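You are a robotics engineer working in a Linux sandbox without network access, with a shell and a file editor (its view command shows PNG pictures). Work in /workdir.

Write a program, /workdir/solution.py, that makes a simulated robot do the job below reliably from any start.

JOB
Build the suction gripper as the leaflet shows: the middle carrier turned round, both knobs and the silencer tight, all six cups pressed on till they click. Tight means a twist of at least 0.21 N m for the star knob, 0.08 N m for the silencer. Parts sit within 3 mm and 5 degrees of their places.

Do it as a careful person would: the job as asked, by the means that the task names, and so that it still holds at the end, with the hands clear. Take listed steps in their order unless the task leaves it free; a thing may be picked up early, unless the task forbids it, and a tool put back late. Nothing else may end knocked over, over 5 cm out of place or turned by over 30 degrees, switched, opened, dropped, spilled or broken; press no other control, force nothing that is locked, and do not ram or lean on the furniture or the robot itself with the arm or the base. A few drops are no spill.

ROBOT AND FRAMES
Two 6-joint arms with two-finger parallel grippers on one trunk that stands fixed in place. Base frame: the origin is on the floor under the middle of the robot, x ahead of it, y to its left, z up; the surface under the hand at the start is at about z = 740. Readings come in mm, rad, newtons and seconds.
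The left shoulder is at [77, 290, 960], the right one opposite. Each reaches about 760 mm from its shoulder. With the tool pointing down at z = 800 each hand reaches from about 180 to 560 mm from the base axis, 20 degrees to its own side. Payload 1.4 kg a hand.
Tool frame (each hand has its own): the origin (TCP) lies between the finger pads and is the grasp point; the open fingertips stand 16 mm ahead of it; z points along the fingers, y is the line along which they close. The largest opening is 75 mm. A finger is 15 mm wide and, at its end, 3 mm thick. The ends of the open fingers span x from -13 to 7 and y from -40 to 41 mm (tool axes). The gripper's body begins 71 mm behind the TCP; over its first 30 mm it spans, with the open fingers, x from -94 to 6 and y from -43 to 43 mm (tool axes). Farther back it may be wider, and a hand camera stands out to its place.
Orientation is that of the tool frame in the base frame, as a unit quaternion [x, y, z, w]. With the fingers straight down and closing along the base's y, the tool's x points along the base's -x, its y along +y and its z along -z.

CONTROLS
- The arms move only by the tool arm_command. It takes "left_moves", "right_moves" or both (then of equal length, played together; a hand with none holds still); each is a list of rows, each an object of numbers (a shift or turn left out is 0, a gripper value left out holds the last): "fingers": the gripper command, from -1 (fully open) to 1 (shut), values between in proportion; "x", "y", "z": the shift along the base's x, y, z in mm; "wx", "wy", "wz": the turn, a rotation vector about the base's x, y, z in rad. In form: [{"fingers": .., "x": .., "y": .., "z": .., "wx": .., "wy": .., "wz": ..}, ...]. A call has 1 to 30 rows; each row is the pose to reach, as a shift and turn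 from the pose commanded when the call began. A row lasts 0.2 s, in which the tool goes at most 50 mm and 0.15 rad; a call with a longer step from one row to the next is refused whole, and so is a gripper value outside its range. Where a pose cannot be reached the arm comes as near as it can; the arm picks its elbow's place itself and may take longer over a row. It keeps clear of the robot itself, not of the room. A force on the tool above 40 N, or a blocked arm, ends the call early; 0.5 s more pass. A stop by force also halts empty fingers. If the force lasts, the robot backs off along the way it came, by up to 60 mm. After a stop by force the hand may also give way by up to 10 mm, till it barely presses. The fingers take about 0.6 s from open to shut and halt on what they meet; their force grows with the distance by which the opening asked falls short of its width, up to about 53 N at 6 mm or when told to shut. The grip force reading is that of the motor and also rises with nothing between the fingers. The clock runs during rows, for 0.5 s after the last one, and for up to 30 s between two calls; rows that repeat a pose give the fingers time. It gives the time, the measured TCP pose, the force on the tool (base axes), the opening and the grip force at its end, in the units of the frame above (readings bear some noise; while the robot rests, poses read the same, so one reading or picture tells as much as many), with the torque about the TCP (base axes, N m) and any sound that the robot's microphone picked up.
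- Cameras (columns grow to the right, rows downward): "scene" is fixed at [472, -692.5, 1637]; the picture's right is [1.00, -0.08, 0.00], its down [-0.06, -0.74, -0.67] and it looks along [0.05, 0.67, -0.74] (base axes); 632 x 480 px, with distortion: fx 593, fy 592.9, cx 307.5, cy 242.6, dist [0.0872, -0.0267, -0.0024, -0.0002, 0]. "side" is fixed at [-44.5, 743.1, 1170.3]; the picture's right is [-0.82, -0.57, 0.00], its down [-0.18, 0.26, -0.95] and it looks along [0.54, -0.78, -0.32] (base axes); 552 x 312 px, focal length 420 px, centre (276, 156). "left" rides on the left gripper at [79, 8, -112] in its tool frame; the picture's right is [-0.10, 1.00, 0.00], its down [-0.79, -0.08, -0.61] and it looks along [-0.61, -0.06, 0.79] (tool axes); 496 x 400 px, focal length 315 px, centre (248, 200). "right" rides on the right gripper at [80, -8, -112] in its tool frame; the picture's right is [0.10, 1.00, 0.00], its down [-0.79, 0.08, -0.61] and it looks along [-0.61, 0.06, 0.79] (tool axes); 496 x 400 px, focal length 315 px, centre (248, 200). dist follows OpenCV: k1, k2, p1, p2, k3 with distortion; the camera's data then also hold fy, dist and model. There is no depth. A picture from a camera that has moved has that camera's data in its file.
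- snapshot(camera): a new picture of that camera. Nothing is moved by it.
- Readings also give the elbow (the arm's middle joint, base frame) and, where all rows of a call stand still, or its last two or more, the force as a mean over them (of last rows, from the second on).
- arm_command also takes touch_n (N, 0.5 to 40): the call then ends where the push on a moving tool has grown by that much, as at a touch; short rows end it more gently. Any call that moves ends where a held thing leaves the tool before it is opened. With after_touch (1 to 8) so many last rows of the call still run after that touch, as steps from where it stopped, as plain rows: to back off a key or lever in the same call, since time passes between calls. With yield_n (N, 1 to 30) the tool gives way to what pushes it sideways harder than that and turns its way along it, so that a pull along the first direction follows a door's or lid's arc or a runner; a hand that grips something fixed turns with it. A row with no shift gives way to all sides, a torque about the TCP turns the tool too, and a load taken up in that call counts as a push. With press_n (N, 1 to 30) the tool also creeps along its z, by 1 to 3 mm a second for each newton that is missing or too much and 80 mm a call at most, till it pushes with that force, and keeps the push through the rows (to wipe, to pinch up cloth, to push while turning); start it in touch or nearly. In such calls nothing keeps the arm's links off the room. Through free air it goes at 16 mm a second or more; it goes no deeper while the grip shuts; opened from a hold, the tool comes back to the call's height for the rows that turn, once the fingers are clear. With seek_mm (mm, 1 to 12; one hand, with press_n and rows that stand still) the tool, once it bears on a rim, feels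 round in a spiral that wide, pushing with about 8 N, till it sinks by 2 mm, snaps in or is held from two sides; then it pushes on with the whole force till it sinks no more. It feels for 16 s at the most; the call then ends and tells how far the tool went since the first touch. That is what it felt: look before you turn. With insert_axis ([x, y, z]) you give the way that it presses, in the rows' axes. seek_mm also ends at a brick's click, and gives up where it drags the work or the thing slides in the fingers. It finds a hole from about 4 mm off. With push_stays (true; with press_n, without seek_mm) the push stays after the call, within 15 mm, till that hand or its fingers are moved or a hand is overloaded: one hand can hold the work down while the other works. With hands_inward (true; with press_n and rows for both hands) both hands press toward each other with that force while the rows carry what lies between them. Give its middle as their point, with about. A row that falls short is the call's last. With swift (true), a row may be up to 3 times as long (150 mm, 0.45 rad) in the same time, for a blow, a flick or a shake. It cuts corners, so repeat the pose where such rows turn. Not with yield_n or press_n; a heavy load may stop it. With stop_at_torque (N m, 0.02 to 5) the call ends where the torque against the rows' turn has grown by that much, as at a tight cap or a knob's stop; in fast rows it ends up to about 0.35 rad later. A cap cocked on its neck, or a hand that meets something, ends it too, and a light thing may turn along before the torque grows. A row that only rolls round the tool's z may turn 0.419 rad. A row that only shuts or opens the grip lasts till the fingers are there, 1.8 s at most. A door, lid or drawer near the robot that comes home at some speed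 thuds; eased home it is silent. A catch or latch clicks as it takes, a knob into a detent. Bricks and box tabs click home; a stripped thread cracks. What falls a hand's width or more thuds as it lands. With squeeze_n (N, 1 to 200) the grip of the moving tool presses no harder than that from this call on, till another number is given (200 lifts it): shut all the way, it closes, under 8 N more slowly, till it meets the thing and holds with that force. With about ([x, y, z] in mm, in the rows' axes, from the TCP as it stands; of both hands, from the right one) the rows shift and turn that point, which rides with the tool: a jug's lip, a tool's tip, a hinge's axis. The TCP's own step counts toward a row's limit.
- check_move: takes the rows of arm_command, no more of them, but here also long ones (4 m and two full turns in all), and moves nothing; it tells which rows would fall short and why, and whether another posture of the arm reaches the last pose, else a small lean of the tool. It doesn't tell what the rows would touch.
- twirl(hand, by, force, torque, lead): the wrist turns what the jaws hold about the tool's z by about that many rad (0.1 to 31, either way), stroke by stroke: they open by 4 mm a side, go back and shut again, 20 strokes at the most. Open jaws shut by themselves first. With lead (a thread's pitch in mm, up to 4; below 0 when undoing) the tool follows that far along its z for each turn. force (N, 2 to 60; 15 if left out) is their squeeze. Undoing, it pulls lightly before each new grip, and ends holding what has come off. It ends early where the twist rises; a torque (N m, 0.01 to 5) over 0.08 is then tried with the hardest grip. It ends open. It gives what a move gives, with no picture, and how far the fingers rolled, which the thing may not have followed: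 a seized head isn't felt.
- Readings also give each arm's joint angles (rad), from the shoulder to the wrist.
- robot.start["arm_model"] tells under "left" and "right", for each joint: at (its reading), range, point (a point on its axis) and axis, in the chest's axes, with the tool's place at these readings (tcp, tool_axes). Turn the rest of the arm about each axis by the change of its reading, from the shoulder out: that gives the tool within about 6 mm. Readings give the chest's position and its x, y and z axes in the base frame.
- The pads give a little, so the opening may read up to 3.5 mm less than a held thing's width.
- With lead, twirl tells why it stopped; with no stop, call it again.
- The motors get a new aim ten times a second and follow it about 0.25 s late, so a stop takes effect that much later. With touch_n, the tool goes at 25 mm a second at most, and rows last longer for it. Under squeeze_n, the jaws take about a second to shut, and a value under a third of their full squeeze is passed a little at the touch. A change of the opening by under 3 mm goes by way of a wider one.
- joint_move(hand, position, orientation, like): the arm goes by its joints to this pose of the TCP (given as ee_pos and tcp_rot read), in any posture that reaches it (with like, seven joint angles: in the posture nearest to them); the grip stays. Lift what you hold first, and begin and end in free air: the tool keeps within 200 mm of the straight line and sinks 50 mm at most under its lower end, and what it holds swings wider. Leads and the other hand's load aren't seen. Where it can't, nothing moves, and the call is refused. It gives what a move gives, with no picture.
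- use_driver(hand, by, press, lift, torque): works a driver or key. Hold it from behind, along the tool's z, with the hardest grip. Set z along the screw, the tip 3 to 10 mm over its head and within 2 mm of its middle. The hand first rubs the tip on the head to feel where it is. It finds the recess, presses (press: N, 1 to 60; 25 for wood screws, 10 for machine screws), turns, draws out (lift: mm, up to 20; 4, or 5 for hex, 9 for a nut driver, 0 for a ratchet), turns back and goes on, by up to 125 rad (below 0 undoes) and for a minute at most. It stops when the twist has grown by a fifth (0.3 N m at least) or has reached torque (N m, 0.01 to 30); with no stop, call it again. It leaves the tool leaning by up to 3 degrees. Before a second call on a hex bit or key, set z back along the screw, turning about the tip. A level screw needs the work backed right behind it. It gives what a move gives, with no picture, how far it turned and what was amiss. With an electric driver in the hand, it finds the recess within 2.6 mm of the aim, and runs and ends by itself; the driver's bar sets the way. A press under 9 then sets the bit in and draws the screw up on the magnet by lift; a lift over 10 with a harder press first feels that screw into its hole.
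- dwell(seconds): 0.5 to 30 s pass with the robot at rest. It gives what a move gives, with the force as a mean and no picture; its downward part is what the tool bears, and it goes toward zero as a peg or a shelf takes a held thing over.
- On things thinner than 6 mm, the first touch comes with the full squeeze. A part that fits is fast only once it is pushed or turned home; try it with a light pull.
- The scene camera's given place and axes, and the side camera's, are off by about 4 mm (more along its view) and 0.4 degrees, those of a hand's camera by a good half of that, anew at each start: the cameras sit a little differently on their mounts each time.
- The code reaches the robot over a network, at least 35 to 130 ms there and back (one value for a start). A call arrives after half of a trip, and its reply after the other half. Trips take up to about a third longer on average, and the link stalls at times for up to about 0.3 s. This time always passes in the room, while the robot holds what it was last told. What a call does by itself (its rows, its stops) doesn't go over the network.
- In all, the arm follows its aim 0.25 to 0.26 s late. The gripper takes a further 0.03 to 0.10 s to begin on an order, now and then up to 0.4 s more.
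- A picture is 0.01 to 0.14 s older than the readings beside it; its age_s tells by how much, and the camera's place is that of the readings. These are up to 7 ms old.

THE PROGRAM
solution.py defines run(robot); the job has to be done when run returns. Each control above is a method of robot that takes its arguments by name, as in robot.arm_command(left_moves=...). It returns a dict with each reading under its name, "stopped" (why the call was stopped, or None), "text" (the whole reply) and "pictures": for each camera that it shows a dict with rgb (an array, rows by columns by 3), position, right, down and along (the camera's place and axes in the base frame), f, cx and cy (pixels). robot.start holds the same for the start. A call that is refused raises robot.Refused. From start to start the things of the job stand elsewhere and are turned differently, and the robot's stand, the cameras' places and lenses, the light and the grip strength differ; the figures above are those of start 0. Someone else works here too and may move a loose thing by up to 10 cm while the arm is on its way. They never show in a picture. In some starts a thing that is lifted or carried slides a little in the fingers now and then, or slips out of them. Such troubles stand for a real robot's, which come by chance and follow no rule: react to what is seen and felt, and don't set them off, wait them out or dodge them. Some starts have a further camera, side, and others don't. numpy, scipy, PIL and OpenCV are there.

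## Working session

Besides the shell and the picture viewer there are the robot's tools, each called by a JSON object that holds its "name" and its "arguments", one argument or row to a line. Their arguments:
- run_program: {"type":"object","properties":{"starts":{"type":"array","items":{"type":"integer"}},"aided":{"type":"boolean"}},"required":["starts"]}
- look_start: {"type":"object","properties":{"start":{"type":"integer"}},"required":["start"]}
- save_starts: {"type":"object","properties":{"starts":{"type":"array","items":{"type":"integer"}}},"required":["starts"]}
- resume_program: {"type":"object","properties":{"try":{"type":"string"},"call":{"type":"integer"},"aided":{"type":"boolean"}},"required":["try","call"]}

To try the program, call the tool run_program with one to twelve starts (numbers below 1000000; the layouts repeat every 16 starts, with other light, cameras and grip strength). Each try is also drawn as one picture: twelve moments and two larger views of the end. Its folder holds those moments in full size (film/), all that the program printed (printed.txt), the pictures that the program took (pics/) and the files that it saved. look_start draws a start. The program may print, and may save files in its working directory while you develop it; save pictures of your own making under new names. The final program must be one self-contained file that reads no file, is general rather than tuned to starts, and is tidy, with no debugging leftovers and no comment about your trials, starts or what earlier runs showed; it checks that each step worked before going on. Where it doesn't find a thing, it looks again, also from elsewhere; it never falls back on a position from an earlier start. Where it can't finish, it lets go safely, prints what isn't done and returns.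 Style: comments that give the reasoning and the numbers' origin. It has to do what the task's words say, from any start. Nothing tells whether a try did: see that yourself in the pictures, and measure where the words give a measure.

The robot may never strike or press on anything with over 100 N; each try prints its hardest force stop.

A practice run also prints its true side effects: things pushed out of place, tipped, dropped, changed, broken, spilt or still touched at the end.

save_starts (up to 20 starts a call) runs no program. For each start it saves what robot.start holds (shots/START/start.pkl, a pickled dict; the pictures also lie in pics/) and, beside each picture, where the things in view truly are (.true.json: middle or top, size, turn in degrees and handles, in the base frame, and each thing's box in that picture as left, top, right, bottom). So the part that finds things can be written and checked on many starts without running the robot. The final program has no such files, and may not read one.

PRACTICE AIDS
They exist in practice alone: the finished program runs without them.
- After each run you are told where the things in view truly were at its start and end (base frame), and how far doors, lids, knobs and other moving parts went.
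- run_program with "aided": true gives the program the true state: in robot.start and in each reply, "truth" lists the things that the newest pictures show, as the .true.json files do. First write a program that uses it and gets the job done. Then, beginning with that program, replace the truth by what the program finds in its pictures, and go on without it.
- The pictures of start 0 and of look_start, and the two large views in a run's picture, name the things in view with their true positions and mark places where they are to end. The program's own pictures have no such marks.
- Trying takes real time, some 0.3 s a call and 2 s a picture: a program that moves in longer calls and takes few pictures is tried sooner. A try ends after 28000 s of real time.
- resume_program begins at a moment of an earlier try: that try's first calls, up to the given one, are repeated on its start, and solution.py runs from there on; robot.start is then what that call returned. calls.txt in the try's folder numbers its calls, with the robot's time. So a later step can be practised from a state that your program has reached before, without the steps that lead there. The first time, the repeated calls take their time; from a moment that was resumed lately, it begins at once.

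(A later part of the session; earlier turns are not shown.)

```bash
cd /workdir; ls; wc -l src/*; cat src/m0_head.py src/m1_shapes.py
```

```text
L.py
a1.py
a2.py
a3.py
a4.py
b1.py
b2.py
b3.py
b4.py
ba.pkl
ba.py
ba0.py
ba2.py
base0.py
bfit.pkl
body.py
body2.py
build.py
c1.py
c2.py
c3.py
c4.py
d1.py
d2.py
d3.py
ds.pkl
ds.py
dv.py
e1.py
e2.py
e3.py
e4.py
ed.py
f1.py
geo.json
geo.py
k1.pkl
k1.py
k2.py
k3.py
k4.py
k5.py
k6.pkl
k6.py
k7.py
k8.py
kdata.pkl
kin.py
mont.py
p1.py
p2.py
p3.py
pf.py
pf2.py
pfit.pkl
pics
q1.py
q2.py
q3.py
q4.py
runs
s1.py
s2.py
s3.py
sh.py
shots
show.py
solution.py
src
src_old1
src_old2
start0
t1.py
t2.py
t3.py
t4.py
t5.py
t6.py
t7.py
t8.py
t9.py
v
vis.py
z1.py
z2.py
z3.py
zoom.py
   43 src/a_kin.py
  100 src/m0_head.py
  180 src/m1_shapes.py
  185 src/m2_view.py
   59 src/m3_find.py
  266 src/m4_arm.py
  101 src/m5_bench.py
  177 src/m6_plan.py
  220 src/m7_work.py
  232 src/m8_job.py
   45 src/x_arm.py
   87 src/z_dev.py
 1695 total
"""Builds the suction gripper of the leaflet: carriers, clamp bar, star knobs, silencer and cups.

The arms are soft and their readings are off by several degrees, so nothing is placed by readings alone.
Outline models of the parts are fitted to the hand cameras' pictures, the bolted-down base serves as the
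calibration target, and the last millimetre of each joint is found by touch.

Lengths are in mm, angles in rad, forces in N. A pose is a 4 x 4 matrix.
"""
import itertools

import cv2
import numpy as np
from scipy.spatial.transform import Rotation

DEG = np.pi / 180
UP = np.array([0., 0., 1.])


# ---------------------------------------------------------------- poses

def rot(axis, angle):
    """Rotation about the x (0), y (1) or z (2) axis."""
    c, s = np.cos(angle), np.sin(angle)
    i, j = (axis + 1) % 3, (axis + 2) % 3
    R = np.eye(3)
    R[i, i], R[i, j], R[j, i], R[j, j] = c, -s, s, c
    return R


def frame(R=np.eye(3), p=(0, 0, 0)):
    T = np.eye(4)
    T[:3, :3], T[:3, 3] = R, p
    return T


def flat(x, y, z, yaw=0.):
    return frame(rot(2, yaw), (x, y, z))


def from_axes(axes, p):
    """Pose from three axes that are given with few decimals, so not quite square."""
    return frame(Rotation.from_matrix(np.transpose(axes)).as_matrix(), p)


def inv(T):
    return frame(T[:3, :3].T, -T[:3, :3].T @ T[:3, 3])


def apply(T, X):
    return np.asarray(X) @ T[:3, :3].T + T[:3, 3]


def moved(T, shift):
    return frame(T[:3, :3], T[:3, 3] + shift)


def nudge(T, d):
    """T shifted by d[:3] and turned about its own origin by the rotation vector d[3:]."""
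    return frame(Rotation.from_rotvec(d[3:]).as_matrix() @ T[:3, :3], T[:3, 3] + d[:3])


def gap(A, B):
    """The nudge that takes B to A."""
    return np.r_[A[:3, 3] - B[:3, 3], Rotation.from_matrix(A[:3, :3] @ B[:3, :3].T).as_rotvec()]


def yaw_of(T):
    return np.arctan2(T[1, 0] - T[0, 1], T[0, 0] + T[1, 1])


def turned(T, point, angle):
    """T turned about the vertical through the point."""
    return flat(*point, angle) @ moved(T, -point)


def heading_of(T):
    return np.arctan2(-T[0, 1], T[1, 1])


def wrap(angle, period=2 * np.pi):
    return (angle + period / 2) % period - period / 2


def norm(v):
    return np.linalg.norm(v, axis=-1)


def trust(mm, degrees, axes=np.eye(3)):
    """Information matrix of a pose that is known to so many mm and degrees (one number or one per axis)."""
    both = np.kron(np.eye(2), axes)
    return both @ np.diag(np.r_[np.ones(3) * mm, np.ones(3) * degrees * DEG] ** -2.) @ both.T


DOWN = np.diag([-1., 1., -1.])


def hand(heading=0., lean=0., side=0.):
    """Tool orientation: fingers down, leaning so that they point toward the heading, tilted to one side."""
    return rot(2, heading) @ rot(0, side) @ rot(1, -lean) @ DOWN


# ---------------------------------------------------------------- shapes

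def ring(x0, x1, y0, y1, z):
    return np.array([[x0, y0, z], [x1, y0, z], [x1, y1, z], [x0, y1, z]], float)


def box(x0, x1, y0, y1, z0, z1):
    return [(ring(x0, x1, y0, y1, z0), ring(x0, x1, y0, y1, z1))]


def lathe(x, y, *profile, n=24):
    """Cone frustums through the (radius, height) points of the profile; a radius may vary round the rim."""
    a = np.arange(n) * 2 * np.pi / n
    grow = np.cos(np.pi / n) ** -.67        # the polygon then has the circle's mean radius
    rings = [np.c_[x + r * grow * np.cos(a), y + r * grow * np.sin(a), np.full(n, z)] for r, z in profile]
    return [(lo, hi) for lo, hi in zip(rings, rings[1:]) if hi[0, 2] > lo[0, 2]]


def spot(x, y, r, z):
    """A circle drawn on a level face."""
    return lathe(x, y, (r, z), (r, z + .01))


def patch(a, b, c, d, step):
    """Points about a step apart on the quadrangle with the opposite sides a-b and c-d."""
    u, v = ((np.arange(n) + .5) / n for n in (int(norm(a - b) / step) + 1, int(norm(a - c) / step) + 1))
    u, v = u[:, None, None], v[None, :, None]
    return ((a * u + b * (1 - u)) * v + (c * u + d * (1 - u)) * (1 - v)).reshape(-1, 3)


class Shape:
    """A union of convex solids, each spanned by a lower and an upper ring of corners.

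    The solids are given by colour. Those named 'unseen' hide what is behind them and are in the way,
    but their edges are too faint or too rough to fit to; 'lines' have edges but no sure colour; a 'bevel' is
    rounded, so only its rim shows. Wires are bare edges. On a smooth shape the shading makes inner edges
    wander, so only its silhouette and its spots count.
    """
    FACES = 26      # 24 sides and two ends at most

    def __init__(self, wires=(), smooth=False, **coloured):
        self.solids = [solid for solids in coloured.values() for solid in solids]
        self.colours = [colour for colour, solids in coloured.items() for _ in solids]
        self.planes = np.zeros((len(self.solids), self.FACES, 4))
        self.planes[:, :, 3] = 1e9
        self.balls = np.zeros((len(self.solids), 4))
        self.smooth, self.samples = smooth, None
        corners, edges, k = [], [np.zeros((0, 5), int)], 0
        for s, (lo, hi) in enumerate(self.solids):
            n = len(lo)
            i, j, one = np.arange(n), (np.arange(n) + 1) % n, np.ones(n, int)
            both = np.vstack([lo, hi])
            middle = both.mean(0)
            N = np.vstack([np.cross(hi[j] - lo, hi - lo[j]), np.cross(lo, lo[j]).sum(0), np.cross(hi, hi[j]).sum(0)])
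            C = np.vstack([(lo + lo[j] + hi + hi[j]) / 4, lo.mean(0), hi.mean(0)])
            N *= (np.sign(((C - middle) * N).sum(1)) / norm(N))[:, None]
            self.planes[s, :n + 2] = np.c_[N, (N * C).sum(1)]
            self.balls[s] = np.r_[middle, norm(both - middle).max()]
            if self.colours[s] != 'unseen':
                # An edge is: two corners, the two faces that meet there, and whether it is a sharp one.
                thin, bevel = norm(hi[0] - lo[0]) < .02, self.colours[s] == 'bevel'
                f, sharp = self.FACES * s, one * (thin or not (smooth or bevel))
                edges.append(np.c_[k + n + i, k + n + j, f + i, (f + n + 1) * one, sharp])
                if not thin:
                    edges.append(np.c_[k + j, k + n + j, f + i, f + j, sharp * (n == 4)])
                if not (thin or bevel or any(np.array_equal(lo, top) for _, top in self.solids)):
                    edges.append(np.c_[k + i, k + j, f + i, (f + n) * one, sharp])
            corners.append(both)
            k += 2 * n
        for wire in wires:
            i, one = k + np.arange(len(wire) - 1), np.ones(len(wire) - 1, int)
            edges.append(np.c_[i, i + 1, -one, -one, one])
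            corners.append(wire)
            k += len(wire)
        self.corners, self.edges = np.vstack(corners), np.vstack(edges)
        self.half = np.ptp(self.corners, axis=0) / 2
        self.middle = self.corners.min(0) + self.half

    def skin(self):
        """Points at most 5 mm apart all over the surface, and the colour at each."""
        if self.samples is None:
            points, colours = [], []
            for (lo, hi), colour in zip(self.solids, self.colours):
                n = len(lo)
                quads = [(lo[i], lo[i - 1], hi[i], hi[i - 1]) for i in range(0, n, 1 + n // 20)]
                quads += [end[[0, n // 4, 3 * n // 4, n // 2]] for end in (lo, hi)]
                points.append(np.vstack([patch(*quad, 5.) for quad in quads]))
                colours += [colour] * len(points[-1])
            self.samples = np.vstack(points), np.array(colours)
        return self.samples

    def hides(self, eye, X, margin):
        """For each point, whether the shape (grown by the margin) cuts the line of sight to it."""
        length = norm(X - eye)
        ray, centre = (X - eye) / length[:, None], self.balls[:, :3] - eye
        along, radius = ray @ centre.T, self.balls[:, 3] + 2 * abs(margin)
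        i, s = np.nonzero((norm(centre) ** 2 - along ** 2 < radius ** 2) & (along - radius < length[:, None]))
        P = self.planes[s]
        slope = np.einsum('kfj,kj->kf', P[:, :, :3], ray[i])
        t = (P[:, :, 3] + margin - P[:, :, :3] @ eye) / np.where(abs(slope) < 1e-9, 1e-9, slope)
        enter, leave = np.where(slope < -1e-9, t, -1e9).max(1), np.where(slope < -1e-9, 1e9, t).min(1)
        hidden = np.zeros(len(X), bool)
        hidden[i[(enter < leave) & (enter < length[i]) & (leave > 0)]] = True
        return hidden

    def distance(self, X, most):
        """How far the nearest of the points stays outside the shape (never overrated), up to `most`."""
        X = X[(abs(X - self.middle) < self.half + most).all(1)]
        for (lo, hi), planes, ball in zip(self.solids, self.planes, self.balls):
            near = X[((X - ball[:3]) ** 2) @ np.ones(3) < (ball[3] + most) ** 2]
            if len(near):
                most = min(most, (planes[:len(lo) + 2, :3] @ near.T - planes[:len(lo) + 2, 3:]).max(0).min())
        return most


def joined(*parts):
    """One shape made of several, each given with its pose."""
    coloured = {}
    for shape, T in parts:
        for (lo, hi), colour in zip(shape.solids, shape.colours):
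            coloured.setdefault(colour, []).append((apply(T, lo), apply(T, hi)))
    return Shape(**coloured)


# All sizes below were measured on the parts in hand camera pictures, to about 0.3 mm.
# The base's frame lies on top of its plate, x toward the ejector; a part's frame lies under its middle.
TABLE, PLATE = 740., 800.           # heights of the mat and of the base's plate
SLOT, PIN, PIN_TOP = 50.6, 21., 10.8    # the pairs of pins stand at y = 0, +-SLOT and x = +-PIN
STUD, STUD_TOP = 90.2, 40.9
NIPPLE, NIPPLE_TOP = 97.5, 7.4
CARRIER_TOP, STEM = 16., 39.        # the tall stem stands at x = STEM, the short one opposite
BAR_TOP, BOARD_TOP = 12., 10.

POSTS = ([(x, y, 2.6, PIN_TOP) for y in (-SLOT, 0, SLOT) for x in (-PIN, PIN)]
         + [(0, y, 3.6, STUD_TOP) for y in (-STUD, STUD)])
BASE = Shape(
    pale=box(-52.3, 52.3, -105.5, 105.5, -18.6, -3.6),
    dark=box(52.3, 110.9, -12, 12, -23.3, -1) + [s for y in (-SLOT, 0, SLOT) for s in spot(0, y, 7.1, 0)]
    + [s for x, y, r, top in POSTS for s in lathe(x, y, (r, 0), (r, top - 1.1), n=12)],
    brass=lathe(NIPPLE, 0, (4.55, -1), (4.55, NIPPLE_TOP - 1)),
    bevel=[(ring(-52.3, 52.3, -105.5, 105.5, -3.6), ring(-51.15, 51.15, -104.35, 104.35, 0))]
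    + [s for x, y, r, top in POSTS + [(NIPPLE, 0, 4.55, NIPPLE_TOP)] for s in lathe(x, y, (r, top - 1.1), (r - 1.1, top), n=12)],
    unseen=box(-56, 56, -56, 56, TABLE - PLATE, -52) + box(-25, 25, -25, 25, -52, -18) + box(63, 83, -36, 0, -21, -3))
CARRIER = Shape(
    grey=box(-50, 50, -11, 11, 0, CARRIER_TOP) + spot(-PIN, 0, 3.1, CARRIER_TOP) + spot(PIN, 0, 3.1, CARRIER_TOP),
    brass=lathe(-STEM, 0, (6.75, 20), (6.75, 25.7), (3.5, 25.7), (3.5, 32.8), n=16)
    + lathe(STEM, 0, (5.15, 20), (5.15, 43.5), (2.3, 43.5), (2.3, 50.8), n=16),
    unseen=[s for x in (-STEM, STEM) for s in lathe(x, 0, (8.5, CARRIER_TOP), (8.5, 20), n=12)])
BAR = Shape(red=box(-103, 103, -9, 9, 0, BAR_TOP), lines=spot(-STUD, 0, 5.45, BAR_TOP) + spot(STUD, 0, 5.45, BAR_TOP))
STAR = np.tile([16.7, 15.55, 14.1, 15.55], 6)
KNOB = Shape(dark=lathe(0, 0, (8.6, 0), (8.6, 9.35), (STAR, 9.35), (STAR, 21.05)) + spot(0, 0, 3.9, 22.56),
             bevel=lathe(0, 0, (STAR, 21.05), (STAR - 1.35, 22.05)), brass=spot(0, 0, 6.53, 22.55))
SILENCER = Shape(dark=lathe(0, 0, (10.95, 0), (10.95, 9.8)), pale=lathe(0, 0, (10.95, 9.8), (10.95, 43.55)),
                 bevel=lathe(0, 0, (10.95, 43.55), (9.05, 44.8)))
LARGE_CUP = Shape(blue=lathe(0, 0, (7.03, 0), (7.03, 10), (13.53, 13.15), (9.3, 17.83), (13.7, 23.9)))
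SMALL_CUP = Shape(orange=lathe(0, 0, (6.04, 0), (6.04, 8.93), (9.75, 11.08), (7.27, 14.85), (8.77, 17.6), (8.77, 18.9)))
BOARD_PIECE = Shape(unseen=lathe(0, 0, (34, -BOARD_TOP), (34, 0)))      # the part of the peg board under one cup

# The hand cameras in their tool frames, and the rim of a finger as they see it (y from the pad outward).
MOUNT = {side: from_axes([[-.097 * s, .9952, 0], [-.787, -.077 * s, -.612], [-.609, -.06 * s, .7908]], [79.5, 7.8 * s, -111.4])
         for side, s in (('left', 1), ('right', -1))}
FINGER_RIM = np.array([[5.78, 23.96, -51.66], [5.7, 7.69, -12.5], [5.54, 2.7, 15.62], [4.69, 0, 15.42],
                       [-7.12, -.34, 12.72], [-45.84, 1.36, -29.31]])
# Cuts through a finger: z, the x of its back edge, its thickness. Its front edge runs straight at x = 5.7.
FINGER_CUTS = [(-66, -90, 24), (-52, -90, 24), (-40, -56, 17), (-12.5, -31, 7.7), (15.6, -5, 2.7)]
GRIPPERS = {}


def gripper(opening):
    """The hand in its tool frame: body, motor, camera and the two wedge-shaped fingers."""
    half = round(opening) / 2
    if half not in GRIPPERS:
        solids = box(-94, 6, -43, 43, -100, -62) + box(-74, -14, -30, 30, -190, -100) + box(70, 103, -19, 19, -137, -105)
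        for side in (-1, 1):
            cuts = [ring(back, 5.7, side * half, side * (half + thick), z) for z, back, thick in FINGER_CUTS]
            solids += zip(cuts, cuts[1:])
        GRIPPERS[half] = Shape(unseen=solids[:2] + solids[3:]), Shape(unseen=solids)
    return GRIPPERS[half]
```

```bash
cd /workdir; cat src/m2_view.py
```

```text
# ---------------------------------------------------------------- pictures

MAT = np.array([96., 124., 105.])       # the mat's colour where the base's plate looks plain grey


class Fit:
    """A pose found in a picture: its information matrix, and how many of the outline's points lie on edges."""

    def __init__(self, pose, information=np.zeros((6, 6)), hits=0, points=0):
        self.pose, self.information, self.hits, self.score = pose, information, hits, 0.
        self.share = hits / max(points, 1)
        self.merit = self.share * hits ** .3        # a good share counts for more the longer the outline is


class View:
    """A picture and the pose of its camera. `cover` lists (shape, pose) of what is known to block the sight."""
    PAD = 100

    def __init__(self, picture, pose=None, cover=()):
        self.rgb = picture['rgb']
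        self.size = np.array(self.rgb.shape[1::-1])
        self.pose = from_axes([picture[k] for k in ('right', 'down', 'along')], picture['position']) if pose is None else pose
        self.f = np.array([picture['f'], picture.get('fy', picture['f'])])
        self.c = np.array([picture['cx'], picture['cy']]) - .5
        self.dist = np.array(picture.get('dist', np.zeros(5)), float)
        self.cover = list(cover)
        self.smooth = cv2.GaussianBlur(self.rgb.astype(np.float32), (0, 0), .6)
        self.gx, self.gy = cv2.Scharr(self.smooth, -1, 1, 0) / 32, cv2.Scharr(self.smooth, -1, 0, 1) / 32
        self.responses, self.masks = {}, None

    def project(self, X):
        P = apply(inv(self.pose), X)
        x, y = (P[..., i] / np.maximum(P[..., 2], 5.) for i in (0, 1))
        k1, k2, p1, p2, k3 = self.dist
        r = np.minimum(x * x + y * y, 1.)
        return np.stack([x * k + 2 * p1 * x * y + p2 * (r + 2 * x * x),
                         y * k + 2 * p2 * x * y + p1 * (r + 2 * y * y)], -1) * self.f + self.c

    def on_level(self, pixel, z):
        """The point at height z that shows at this pixel."""
        K = np.array([[self.f[0], 0, self.c[0]], [0, self.f[1], self.c[1]], [0, 0, 1]])
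        ray = self.pose[:3, :3] @ np.r_[cv2.undistortPoints(np.array([[pixel]], float), K, self.dist).ravel(), 1]
        return self.pose[:3, 3] + ray * (z - self.pose[2, 3]) / min(ray[2], -.01)

    def visible(self, shape, T, X, others, bare=False):
        """Which of the shape's points X show; `bare` asks as if the picture had no rim and nothing in front."""
        W, eye = apply(T, X), self.pose[:3, 3]
        uv = self.project(W)
        ok = (((uv > 3) & (uv < self.size - 4)).all(1) & (apply(inv(self.pose), W)[:, 2] > 20)) | bare
        blockers = [] if bare else [(s, U, 1.) for s, U in self.cover] + [(s, U, .3) for s, U in others]
        for blocker, U, margin in [(shape, T, -.08)] + blockers:
            ok[ok] = ~blocker.hides(apply(inv(U), eye), apply(inv(U), W[ok]), margin)
        return ok

    def outline(self, shape, T, others, spacing=2., bare=False):
        """Visible points on the shape's rims and sharp edges, some pixels apart, and the edges' directions."""
        planes, eye = shape.planes.reshape(-1, 4), apply(inv(T), self.pose[:3, 3])
        front = np.r_[planes[:, :3] @ eye > planes[:, 3], True]
        a, b, f, g, sharp = shape.edges.T
        keep = (front[f] != front[g]) | (front[f] & (sharp > 0))
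        A, B = shape.corners[a[keep]], shape.corners[b[keep]]
        length = np.minimum(norm(self.project(apply(T, A)) - self.project(apply(T, B))), 900) + 1e-9
        end = np.cumsum(length)
        along = np.arange(spacing / 2, end[-1], spacing)
        e = np.searchsorted(end, along)
        X = B[e] + (A - B)[e] * ((end[e] - along) / length[e])[:, None]
        ok = self.visible(shape, T, X, others, bare)
        if shape.smooth:
            ok[ok] = (sharp[keep][e[ok]] > 0) | ~shape.hides(eye, 2 * X[ok] - eye, -.08)
        D = (A - B)[e[ok]]
        return X[ok], D / norm(D)[:, None]

    def normals(self, T, X, D):
        uv = self.project(apply(T, X))
        t = self.project(apply(T, X + .1 * D)) - uv
        return uv, np.c_[t[:, 1], -t[:, 0]] / (norm(t)[:, None] + 1e-12)

    def nearest_edges(self, uv, n, reach):
        """Along each normal: the offset and the contrast of the likeliest edge that runs the right way."""
        s = np.arange(-np.ceil(2 * reach) - 1, np.ceil(2 * reach) + 2) / 2
        line = (uv[:, None] + s[:, None] * n[:, None]).astype(np.float32)
        gx, gy = (cv2.remap(g, line, None, cv2.INTER_CUBIC) for g in (self.gx, self.gy))
        nx, ny = n[:, 0, None, None], n[:, 1, None, None]
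        across, askew = norm(gx * nx + gy * ny), norm(gx * ny - gy * nx)
        before, here, after = across[:, :-2], across[:, 1:-1], across[:, 2:]
        peak = (here >= before) & (here > after) & (here > 4) & (askew[:, 1:-1] < .6 * here)    # grain stays under 4
        offset = s[1:-1] + peak * .25 * (before - after) / np.minimum(before + after - 2 * here, -1e-6)
        score = peak * np.sqrt(here) * np.exp(-1.5 * (offset / reach) ** 2)
        best = np.arange(len(uv)), score.argmax(1)
        return offset[best], here[best] * (score[best] > 0)

    def fit(self, shape, T, information, others=(), prior=None, reaches=(5, 4, 3, 2, 1.5, 1.5)):
        """Pulls the outline onto the picture's edges by robust least squares, with a prior on the pose."""
        prior = T if prior is None else prior
        for k, reach in enumerate(reaches):
            if k % 2 == 0:
                X, D = self.outline(shape, T, others)
                if len(X) < 8:
                    return Fit(T)
            uv, n = self.normals(T, X, D)
            offset, contrast = self.nearest_edges(uv, n, reach)
            goal = uv + offset[:, None] * n
            for _ in range(4):
                W = apply(T, X)
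                P = apply(inv(self.pose), W)
                miss = ((goal - self.project(W)) * n).sum(1)
                m = n * self.f / P[:, 2:]
                pull = np.c_[m, -(m * P[:, :2]).sum(1) / P[:, 2]] @ self.pose[:3, :3].T
                J = np.c_[pull, np.cross(W - T[:3, 3], pull)]
                weight = contrast / (contrast + 15) / (1 + (miss / (.3 * reach)) ** 2) / .6 ** 2
                H = J.T @ (J * weight[:, None])
                T = nudge(T, np.linalg.solve(H + information, J.T @ (weight * miss) + information @ gap(prior, T)))
        return Fit(T, H, int(((contrast > 0) & (abs(miss) < .8)).sum()), len(X))

    def response(self, slack):
        """For eight directions, how clear an edge lies within `slack` pixels of each pixel."""
        if slack not in self.responses:
            maps = []
            for angle in np.arange(8) * np.pi / 8:
                c, s = float(np.cos(angle)), float(np.sin(angle))
                m = np.maximum(norm(self.gx * c + self.gy * s) - norm(self.gx * s - self.gy * c) - 2, 0)
                m = cv2.dilate(m / (m + 12), cv2.getStructuringElement(cv2.MORPH_ELLIPSE, (2 * slack + 1,) * 2))
                maps.append(np.pad(cv2.GaussianBlur(m, (0, 0), 1 + slack / 3), self.PAD))
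            self.responses[slack] = maps
        return self.responses[slack]

    def search(self, shape, guesses, reach, information, others=(), slack=3, keep=4, prior=None):
        """Slides each guess's outline over the picture by up to `reach` mm, then fits the best few."""
        reach = int(min(self.PAD, reach * self.f[0] / norm(apply(guesses[0], shape.middle) - self.pose[:3, 3])))
        maps, stride, span, slid = self.response(slack), 1 + (slack > 1), 2 * reach + 1, []
        for T in guesses:
            X, D = self.outline(shape, T, others, spacing=max(2., slack + 1.))
            if len(X) < 8:
                continue
            uv, n = self.normals(T, X, D)
            ways = np.round(np.arctan2(n[:, 1], n[:, 0]) * 8 / np.pi).astype(int) % 8
            total = sum(maps[way][v:v + span:stride, u:u + span:stride]
                        for (u, v), way in zip(np.round(uv).astype(int) + self.PAD - reach, ways))
            pixels = np.array(np.unravel_index(total.argmax(), total.shape))[::-1] * stride - reach
            depth = apply(inv(self.pose) @ T, X.mean(0))[2]
            slid.append((total.max() / len(X) ** .8, moved(T, self.pose[:3, :2] @ (pixels / self.f * depth)), T))
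        slid.sort(key=lambda s: -s[0])
        reaches = (2 * slack + 2, slack + 3, slack + 2, 3, 2, 2, 1.5, 1.5)
        fits = [self.fit(shape, T, information, others, guess if prior is None else prior, reaches) for _, T, guess in slid[:keep]]
        return max(fits, key=lambda f: f.merit, default=Fit(guesses[0]))

    def mask(self, colour):
        """Pixels of a colour, after the mat's green has been used to take out the camera's colour cast."""
        if self.masks is None:
            h, s, v = cv2.split(cv2.cvtColor(self.smooth, cv2.COLOR_RGB2HSV))
            green = (h > 90) & (h < 195) & (s > .15) & (v > 50)
            mat = np.median(self.smooth[green], 0) if green.mean() > .02 else MAT
            even = (self.smooth * (MAT / mat)).astype(np.float32)
            h, s, v = cv2.split(cv2.cvtColor(even, cv2.COLOR_RGB2HSV))
            greenness = np.log(even + 3) @ [-.5, 1, -.5]        # 0.21 on the mat, 0 on grey
            grey = ((greenness < .11) & (s < .3)) | (v < 55)
            self.masks = dict(
                brass=(h > 28) & (h < 70) & (s > .27) & (v > 55),
                red=((h < 12) | (h > 335)) & (s > .45) & (v > 30),
                orange=(h > 4) & (h < 28) & (s > .45) & (v > 50),
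                blue=(h > 200) & (h < 240) & (s > .45) & (v > 40),
                grey=grey, pale=grey & (v > 115), dark=grey & (v < 150))
        return self.masks[colour]

    def paint(self, shape, T, others=(), quick=False):
        """How well the picture has the shape's colours where it should, from 0 to 1."""
        X, colours = (a[::3 if quick else 1] for a in shape.skin())
        ok = ~np.isin(colours, ('unseen', 'lines', 'bevel'))
        ok[ok] = self.visible(shape, T, X[ok], others)
        u, v = np.round(self.project(apply(T, X[ok]))).astype(int).T
        agree = [self.mask(c)[v, u][colours[ok] == c] for c in set(colours[ok])]
        weights = [len(a) ** .5 for a in agree]
        return np.average([a.mean() for a in agree], weights=weights) if agree else 0.

    def blobs(self, colour, z, smallest, largest):
        """The middles (pixels) of the patches of a colour whose area in mm2, at height z, lies in the range."""
        _, _, stats, middles = cv2.connectedComponentsWithStats(self.mask(colour).astype(np.uint8))
        found = []
        for pixels, middle in zip(stats[1:, cv2.CC_STAT_AREA], middles[1:]):
            point = self.on_level(middle, z)
            if pixels > 2 and smallest < pixels * (apply(inv(self.pose), point)[2] / self.f[0]) ** 2 < largest:
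                found.append(middle)
        return found
```

```bash
cd /workdir; cat src/m3_find.py
```

```text
# ---------------------------------------------------------------- finding parts

class Kind:
    """What is known of a sort of part.

    marks:  (colour, point) of the patches that give it away in a picture
    period: the turn about its z after which it looks the same; 0 for a round part
    width:  what the fingers span when they hold it
    grip:   the height at which the pads' middle belongs; the fingertips reach 8.5 mm lower
    level:  the height that it stands on
    """

    def __init__(self, name, count, shape, marks, period, width, grip, level=TABLE):
        self.name, self.count, self.shape, self.marks = name, count, shape, marks
        self.period, self.width, self.grip, self.level = period, width, grip, level
        self.round, self.opening = period < np.pi, width + 14       # 7 mm to spare on each side


CARRIERS = Kind('cup carrier', 3, CARRIER, [('brass', (STEM, 0, 33)), ('brass', (-STEM, 0, 25))], 2 * np.pi, 22, 11.5)
BARS = Kind('clamp bar', 1, BAR, [('red', (x, 0, 8)) for x in (0, -40, 40)], np.pi, 18, 10.5)
KNOBS = Kind('star knob', 2, KNOB, [('dark', (0, 0, 15)), ('brass', (0, 0, 22))], np.pi / 3, 34, 15)
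SILENCERS = Kind('silencer', 1, SILENCER, [('pale', (0, 0, 29))], 0, 22.4, 34)
LARGE_CUPS = Kind('large suction cup', 3, LARGE_CUP, [('blue', (0, 0, 16))], 0, 27, 16, TABLE + BOARD_TOP)
SMALL_CUPS = Kind('small suction cup', 3, SMALL_CUP, [('orange', (0, 0, 12))], 0, 18.6, 13, TABLE + BOARD_TOP)
CUPS = LARGE_CUPS, SMALL_CUPS
KINDS = [BARS, CARRIERS, LARGE_CUPS, SMALL_CUPS, KNOBS, SILENCERS]
AREAS = dict(brass=(15, 700), red=(500, 9000), dark=(400, 3000), pale=(400, 2200), blue=(200, 1400), orange=(80, 800))


def judged(view, shape, fit, others):
    """Gives the fit its score: edges and colours have to agree, and a fair part of the thing has to show."""
    whole = len(view.outline(shape, fit.pose, (), bare=True)[0])
    fit.score = fit.share * view.paint(shape, fit.pose, others) * min(1., fit.hits / max(.35 * whole, 30))
    return fit


def detect(view, kind, others, z_error):
    """Every part of this kind that the picture shows, the clearest first."""
    found = []
    yaws = np.arange(0, kind.period - .01, min(15 * DEG, kind.period / (4 if kind.round else 36))) if kind.period else [0]
    for colour in sorted({c for c, _ in kind.marks}):
        marks = [np.array(p, float) for c, p in kind.marks if c == colour]
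        for pixel in view.blobs(colour, kind.level + marks[0][2], *AREAS[colour]):
            spots = [view.on_level(pixel, kind.level + mark[2]) for mark in marks]
            if not (250 < spots[0][0] < 800 and abs(spots[0][1]) < 520):
                continue
            guesses = [flat(*(at - rot(2, yaw) @ mark), yaw) for at, mark in zip(spots, marks) for yaw in yaws]
            paints = np.array([view.paint(kind.shape, T, quick=True) for T in guesses])
            best = [guesses[i] for i in np.argsort(-paints)[:4] if paints[i] > .3]
            if best:
                fit = view.search(kind.shape, best, 10., trust((20, 20, z_error), (.3, .3, 20)), others, slack=1)
                found.append(judged(view, kind.shape, fit, others))
    kept = []
    for fit in sorted(found, key=lambda f: -f.score):
        if fit.score > .4 and all(norm(fit.pose[:3, 3] - other.pose[:3, 3]) > kind.width for other in kept):
            kept.append(fit)
    return kept
```

```bash
cd /workdir; cat src/m4_arm.py src/m5_bench.py
```

```text
# ---------------------------------------------------------------- arms

class Setback(Exception):
    """A step has not worked out. Whoever catches this looks again and has another go."""


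class Linkage:
    """An arm's kinematics in closed form: swing, shoulder, elbow, wrist pitch, wrist tilt, roll.

    The angles count from an upright, straight arm; lengths and limits come from the robot's own model.
    """

    def __init__(self, start, side):
        model, used = start['arm_model'][side], [0, 1, 3, 4, 5, 6]      # the model's third joint is a dummy
        point = np.array(model['point'])[used] + start['chest position']
        axis = np.array(model['axis'])[used]
        tool = from_axes(model['tool_axes'], np.add(model['tcp'], start['chest position']))
        wrist = point[4] + axis[4] * ((point[5] - point[4]) @ axis[4])
        self.foot = np.r_[point[0, :2], point[1, 2]]
        self.out = norm(point[1] - self.foot)
        self.upper, self.fore, self.drop = norm(np.diff(np.vstack([point[1:4], wrist]), axis=0))
        self.wrist = apply(inv(tool), wrist)
        self.home = self.ik(tool)
        sense = np.sign((self.jacobian(self.home)[3:].T * axis).sum(1))
        leeway = (np.array(model['range']) - np.array(model['at'])[:, None])[used]
        self.limits = np.sort(self.home[:, None] + sense[:, None] * leeway, axis=1).T

    def fk(self, q):
        pitch = np.cumsum(q[1:4])
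        length = np.array([self.upper, self.fore, -self.drop])
        R = rot(2, q[0]) @ rot(1, pitch[2]) @ rot(0, q[4]) @ rot(2, q[5]) @ DOWN
        wrist = self.foot + rot(2, q[0]) @ [self.out + length @ np.sin(pitch), 0, length @ np.cos(pitch)]
        return frame(R, wrist - R @ self.wrist)

    def ik(self, T):
        """Joint angles with the elbow up; out of reach, the elbow comes out as 0."""
        x, y, z = apply(T, self.wrist) - self.foot
        swing = np.arctan2(y, x)
        R = rot(2, -swing) @ T[:3, :3] @ DOWN
        pitch, tilt, roll = np.arctan2(R[0, 2], R[2, 2]), -np.arcsin(R[1, 2]), np.arctan2(R[1, 0], R[1, 1])
        r, h = np.hypot(x, y) - self.out + self.drop * np.sin(pitch), z + self.drop * np.cos(pitch)
        c = (r * r + h * h - self.upper ** 2 - self.fore ** 2) / (2 * self.upper * self.fore)
        elbow = np.arccos(min(max(c, -1), 1))
        shoulder = np.arctan2(r, h) - np.arctan2(self.fore * np.sin(elbow), self.upper + self.fore * np.cos(elbow))
        return np.array([swing, shoulder, elbow, pitch - shoulder - elbow, tilt, roll])

    def jacobian(self, q):
        T = self.fk(q)
        return np.array([gap(self.fk(q + d), T) for d in np.eye(6) * 1e-5]).T * 1e5


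class Arm:
    """One arm with its camera. Poses are true ones, as far as the calibration knows; q is what the motors read."""
    # Measured on the robot: how far each joint trails its aim when it moves, and how hard it pulls (N mm per rad).
    FRICTION = np.array([3.5, 18, 11, 11, 8, 7]) * 1e-3
    STIFFNESS = np.array([80, 80, 80, 10, 10, 10]) * 1e3
    SLACK = np.array([.5, 1.5, .8, 1., 1.5, 3]) * 1e-3      # a joint is left alone for less: about 0.3 mm sideways

    def __init__(self, robot, side):
        self.robot, self.side, self.links = robot, side, Linkage(robot.start, side)
        self.error = np.zeros(9)        # what the six joints' readings lack, and a shift of the whole arm
        self.sightings, self.mount = [], MOUNT[side]
        self.load = None        # the thing in the fingers
        self.gripped = self.hold = None     # its pose in the tool frame: as it was gripped, and as it was last seen
        self.parked = self.clicked = False
        self.read(robot.start)
        self.aim = self.q       # where the motors are aimed, less the sag

    def read(self, reply):
        self.reply, self.opening = reply, reply[self.side + '_gripper_width']
        R = Rotation.from_quat(reply[self.side + '_tcp_rot']).as_matrix()
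        self.q = self.links.ik(frame(R, reply[self.side + '_ee_pos']))
        self.clicked |= any(sound in reply.get('text', '') for sound in ('snap', 'click'))

    def pose(self, q=None, error=None):
        error = self.error if error is None else error
        return moved(self.links.fk((self.q if q is None else q) + error[:6]), error[6:])

    def joints(self, T):
        return self.links.ik(moved(T, -self.error[6:])) - self.error[:6]

    def outward(self, point):
        """The heading from the shoulder to a point."""
        return np.arctan2(*(point - self.links.foot - self.error[6:])[1::-1])

    def strain(self, T):
        """0 for an easy pose, growing as the elbow straightens or a joint nears its stop; infinite out of reach."""
        q = self.joints(T)
        elbow = min(q[2], q[2] + self.error[2])
        room = min((q - self.links.limits[0]).min(), (self.links.limits[1] - q).min()) - abs(self.error[5])
        if elbow < .4 or room < .04:        # a straighter arm takes seconds to come to rest
            return np.inf
        return 10 * max(0, .7 - elbow) + 10 * max(0, .2 - room)

    # -------- seeing

    def look(self):
        picture = self.robot.snapshot(camera=self.side)['pictures'][self.side]
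        return View(picture, self.pose() @ self.mount, [(gripper(self.opening)[0], self.pose())])

    def find_mount(self):
        """Where the camera really sits, from the outline of the open fingers."""
        view = self.look()
        view.pose, view.cover = MOUNT[self.side], []
        fingers = Shape(wires=[(FINGER_RIM + [0, self.opening / 2, 0]) * [1, s, 1] for s in (-1, 1)])
        guesses = [frame(p=view.pose[:3, 2] * d) for d in (-5, -2.5, 0, 2.5, 5)]
        fit = view.search(fingers, guesses, 7., trust(3, .15), slack=1, prior=np.eye(4))
        note('mount', view, [(fingers, fit)], gap=gap(fit.pose, np.eye(4)))  #dev
        if fit.share > .4:
            self.mount = inv(fit.pose) @ MOUNT[self.side]

    def learn(self, fit, true_pose):
        """Refits the arm's errors to all sightings of the base so far."""
        spread = np.linalg.inv(fit.information + trust(50, 20)) + np.linalg.inv(trust(.7, .25))     # the gears have play
        self.sightings.append((self.q, inv(self.pose()) @ fit.pose, np.linalg.cholesky(np.linalg.inv(spread)).T))
        # The joints' zeros are off by up to some degrees, but so that the hand is about right at the home pose.
        at_home = self.links.jacobian(self.links.home * [0, 1, 1, 1, 1, 1])[:3]

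        def misses(error):
            seen = [weight @ gap(self.pose(q, error) @ seen, true_pose) for q, seen, weight in self.sightings]
            return np.concatenate(seen + [error[:6] / [.01, .02, .02, .07, .04, .04], (error[6:] + at_home @ error[:6]) / 12])

        for _ in range(4):
            miss = misses(self.error)
            J = np.array([misses(self.error + d) - miss for d in np.eye(9) * 1e-5]).T * 1e5
            self.error = self.error - np.linalg.lstsq(J, miss, rcond=None)[0]
        note('learn', side=self.side, error=self.error * np.r_[[1e3] * 6, 1, 1, 1], miss=(misses(self.error) ** 2).sum())  #dev

    # -------- moving

    def play(self, aims, opening=None, **options):
        """Sends the joint aims, one row each, and more rows where a step would be too long for one."""
        rows = [self.aim]
        for aim in aims:
            step = gap(self.links.fk(aim), self.links.fk(rows[-1]))
            n = int(max(norm(step[:3]) / 45, norm(step[3:]) / .14)) + 1
            rows += list(np.linspace(rows[-1], aim, n + 1)[1:])
        self.parked = False
        for first in range(1, len(rows), 30):
            start = self.links.fk(self.aim)
            moves = [dict(zip(('x', 'y', 'z', 'wx', 'wy', 'wz'), gap(self.links.fk(q), start).tolist()))
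                     for q in rows[first:first + 30]]
            if opening is not None:
                moves[0]['fingers'] = float(np.clip(1 - opening / 37.5, -1, 1))
            self.read(self.robot.arm_command(**{self.side + '_moves': moves}, **options))
            self.aim = self.q if self.reply['stopped'] else rows[first:first + 30][-1]
            note('play', side=self.side, aim=self.aim, q=self.q, quiet=True)  #dev
            if self.reply['stopped']:
                raise Setback('the %s arm was stopped: %s' % (self.side, self.reply['stopped']))

    def leading(self, path):
        """Aims for the path's joint angles, each joint aimed ahead by as much as it trails; and where they end."""
        at, aims = self.q, []
        aim = np.clip(self.aim, at - self.FRICTION, at + self.FRICTION)
        for q in path:
            moves = abs(q - at) > self.SLACK
            aim = np.where(moves, q + self.FRICTION * np.sign(q - at), aim)
            at = np.where(moves, q, at)
            aims.append(aim)
        return aims, at

    def follow(self, path, rest=1, free=True, **options):
        """Goes through the joint angles of the path. In free air, what it ends short by mends the reckoning."""
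        aims, end = self.leading(path)
        self.play(aims + aims[-1:] * (rest + 3 * (end[2] < .55)), **options)
        note('follow', side=self.side, at=end, q=self.q, free=free, n=len(path), path=np.array(path), quiet=True)  #dev
        if free:
            short = end - self.q
            self.aim = self.aim - short + np.clip(short, -.012, .012) / 2       # small misses are half chance

    def line(self, T, step, start=None):
        """Joint angles along the straight way to T, up to `step` mm apart and closer toward the ends."""
        start = self.pose() if start is None else start
        way = gap(T, start)
        return [self.joints(nudge(start, s * way)) for s in eased(max(norm(way[:3]), 300 * norm(way[3:])) / step)]

    def go(self, T, step=10., **options):
        self.follow(self.line(T, step), **options)

    def settle(self, T, tolerance):
        """Goes to T again, twice at most, while the hand rests farther off than the tolerance."""
        for _ in range(2):
            if norm(gap(self.pose(), T)[:3]) > tolerance:
                self.go(T)

    def arc_to(self, T, point):
        """The turns of the shoulder and the three wrist joints that bring a point of the tool to its place at T."""
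        J, here = self.links.jacobian(self.q + self.error[:6]), self.pose()
        J[:3] += np.cross(J[3:].T, here[:3, :3] @ point).T
        step = np.zeros(6)
        step[[1, 3, 4, 5]] = np.linalg.solve(J[np.ix_([0, 1, 2, 5], [1, 3, 4, 5])],
                                             np.r_[apply(T, point) - apply(here, point), gap(T, here)[5]])
        return step

    def trim(self, T, point, roll):
        """Lines the tool up so that the shoulder alone will take it to T.

        With all joints at work the hand lands 1 to 2 mm off, since they jerk each other out of their friction.
        The light wrist joints alone place it to about 0.4 mm.
        """
        way = np.zeros(6)
        for _ in range(8):
            step = self.arc_to(T, point)
            note('trim', step=step * 1e3, lag=(self.aim - self.q) * 1e3, quiet=True)  #dev
            moves = abs(step) > [1, 1, 1, .0018, .0022, .005 if roll else 1]
            if not moves.any():
                break
            again = self.aim + step + .1 * self.FRICTION * way
            afresh = self.q + step + .7 * self.FRICTION * np.sign(step)
            aim = np.where(moves, np.where(np.sign(step) == way, again, afresh), self.aim)
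            way = np.where(moves, np.sign(step), way)
            self.play([(self.aim + aim) / 2, aim])

    def dip(self, T, point, beyond):
        """Lowers the tool by the shoulder alone to T and so many mm beyond."""
        lever = norm(self.pose()[:2, 3] - self.links.foot[:2])
        turn = self.arc_to(T, point)[1] + beyond / lever
        still = self.q + np.clip(self.aim - self.q, -self.FRICTION / 3, self.FRICTION / 3)      # or they would be jerked along
        aims = [np.r_[still[0], self.q[1] + self.FRICTION[1] + s * turn, still[2:]] for s in eased(turn * lever / 2.5)]
        self.play([np.r_[still[0], self.aim[1], still[2:]]] + aims + aims[-1:])

    def giving(self, q, point):
        """How far each joint gives way per newton with which a point of the tool bears down."""
        J = self.links.jacobian(q + self.error[:6])
        return -(J[2] + np.cross(J[3:].T, self.pose(q)[:3, :3] @ point)[:, 2]) / self.STIFFNESS

    def bear(self, T, point, force):
        """Bears straight down toward T. A plain aim below T would bend the soft wrist and push sideways too."""
        q = self.joints(T)
        give = force * self.giving(q, point)
        aim = q + give + self.FRICTION * np.clip((q + give - self.q) / self.FRICTION, -1, 1)
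        rows = 4 + int(norm(gap(self.links.fk(aim), self.links.fk(self.aim))[:3]) / 6)
        self.play(list(np.linspace(self.aim, aim, rows + 1)[1:]) + [aim])

    def twist(self, T, axis, start, end, push=0.):
        """Turns the tool, as T turned about the vertical through a point, and gives the clockwise twist in N m."""
        path = [self.joints(turned(T, axis, a)) for a in np.linspace(start, end, int(abs(end - start) / .11) + 2)[1:]]
        foot = apply(inv(T), axis)
        aims = [aim + push * self.giving(q, foot) for aim, q in zip(self.leading(path)[0], path)]
        self.play(aims + aims[-1:])
        return self.reply[self.side + '_ft_torque'][2]

    def relax(self):
        """Takes all pressure off the hand."""
        self.play([(self.aim + self.q) / 2, self.q])

    def open(self, opening):
        self.play([self.aim], opening)

    def grip(self, kind, force=200):
        """Shuts the fingers; 200 N means as hard as they can. The pads give, so the reading falls short of the width."""
        self.play([self.aim], 0, squeeze_n=force)
        note('grip', width=self.opening, force=self.reply[self.side + '_finger_force'], quiet=force < 200)  #dev
        if not self.holds(kind):
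            raise Setback('the fingers have missed the %s' % kind.name)

    def holds(self, kind):
        return kind.width - 7 < self.opening < kind.width + 3


def eased(steps):
    """Shares of a way, from just after 0 to 1, that start and end at half the mean speed."""
    s = np.linspace(0, 1, int(1.3 * steps) + 2)[1:]
    return .5 * s + .25 * (1 - np.cos(np.pi * s))


# ---------------------------------------------------------------- the bench, and ways to take a thing from it

PADS = np.array([0, 0, 8.])     # the middle of the finger pads in the tool frame
HOVER = 70.                     # how far back from a grasp the hand first stops to look


def backed(T, distance):
    return moved(T, -distance * T[:3, 2])


class Thing:
    def __init__(self, kind, pose):
        self.kind, self.shape, self.pose = kind, kind.shape, pose
        self.state = 'loose'    # or 'held', 'mounted', or 'joined' once it counts as a piece of the base's shape


class Grasp:
    """The tool's pose in a part's frame: while the fingers close, and once the part has settled against the pads."""

    def __init__(self, kind, heading, lean, side=0., along=0.):
        self.heading, self.lean, self.along, self.plain = heading, lean, along, side == 0 and along == 0
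        # Only a bar that is held 25 mm short of its middle shows its near hole to the camera.
        point = rot(2, heading) @ [along - 25 * (kind is BARS), 0, kind.grip]
        self.closing, self.holding = (frame(R, point - R @ PADS) for R in (hand(heading, lean, side), hand(heading, lean)))
        # A lean near 20 degrees sets the wedge-shaped fingers upright and keeps the camera high.
        self.cost = ((lean / DEG - 20) / 20) ** 2 + (side / DEG / 7) ** 2 + abs(along) / 8


def grasps(kind):
    headings = np.arange(0, 360, 20 if kind.round else 180) * DEG
    leans = np.arange(-20, 50, 5) * DEG
    sides = np.array([0, -10, 10] if kind.round else [0, -7, 7, -14, 14, -21, 21, -28, 28]) * DEG
    alongs = {BARS: [0, -20, 25, -45, 50, 75, 95], CARRIERS: [0, -12, 12]}.get(kind, [0])
    return sorted((Grasp(kind, *way) for way in itertools.product(headings, leans, sides, alongs)), key=lambda g: g.cost)


class Bench:
    """What stands where, and how much room that leaves the hand."""

    def __init__(self):
        self.base, self.assembly, self.things = None, BASE, []

    def loose(self, kind=None):
        return [t for t in self.things if t.state == 'loose' and kind in (None, t.kind)]

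    def lacks(self, kind):
        return sum(t.kind is kind for t in self.things) < kind.count

    def join(self, slot):
        self.assembly, slot.thing.state = joined((self.assembly, np.eye(4)), (slot.kind.shape, slot.pose)), 'joined'

    def solids(self, but=None, states=('loose', 'mounted')):
        return [(self.assembly, self.base)] + [(t.shape, t.pose) for t in self.things if t.state in states and t is not but]

    def points(self, but=None):
        solids = self.solids(but) + [(BOARD_PIECE, t.pose) for t in self.loose() if t.pose[2, 3] > TABLE + 6]
        return np.vstack([apply(T, shape.skin()[0]) for shape, T in solids])

    @staticmethod
    def room(T, opening, points, most, load=None, hold=None):
        """The least distance, up to `most`, from the hand and its load to the points and, fingers apart, the mat."""
        hull = gripper(opening)[1]
        most = min(most, apply(T, hull.corners[hull.corners[:, 2] < -20])[:, 2].min() - TABLE)
        near = apply(inv(T), points)
        most = hull.distance(near, most)
        return load.shape.distance(apply(inv(hold), near), most) if load else most

    def crowding(self, T, kind, points, upright=False):
        """The cost of a grasp pose's nearness to other things, on the way in too; infinite under 2 mm."""
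        way_in = [moved(T, UP * d) if upright else backed(T, d) for d in (0, 15, 35, HOVER)]
        room = 12.
        for U in way_in:
            room = self.room(U, kind.opening, points, room)
            if room < 2:
                return np.inf
        return (12 - room) ** 2 / 12

    def way(self, arm, T):
        """Joint angles that take the arm to T: up, over and down, no higher than is needed for 20 mm of room."""
        points, here = self.points(), arm.pose()
        for level in (0, 860, 890, 920, 950, 980):
            rise, fall = (self.raised(arm, U, level) for U in (here, T))
            a, b = arm.joints(rise), arm.joints(fall)
            over = [a + s * (b - a) for s in eased(max(abs(b - a) / [.08, .08, .1, .13, .13, .14]))]
            poses = [arm.pose(q) for q in np.linspace(a, b, 3 * len(over))]
            low = min(U[2, 3] for U in poses) < TABLE + 60
            if not low and all(self.room(U, arm.opening, points, 20, arm.load, arm.hold) >= 20 for U in poses):
                break
        return ((arm.line(rise, 30) if rise is not here else []) + over
                + (arm.line(T, 25, fall) if fall is not T else []))

    @staticmethod
    def raised(arm, T, level):
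        """T lifted to the level, and drawn in toward the shoulder as far as the arm's reach demands."""
        if level < T[2, 3] + 5:
            return T
        inward = -rot(2, arm.outward(T[:3, 3]))[:, 0]
        lifted = (moved(T, UP * (level - T[2, 3]) + inward * d) for d in range(0, 200, 10))
        return next((U for U in lifted if arm.strain(U) < np.inf), T)
```

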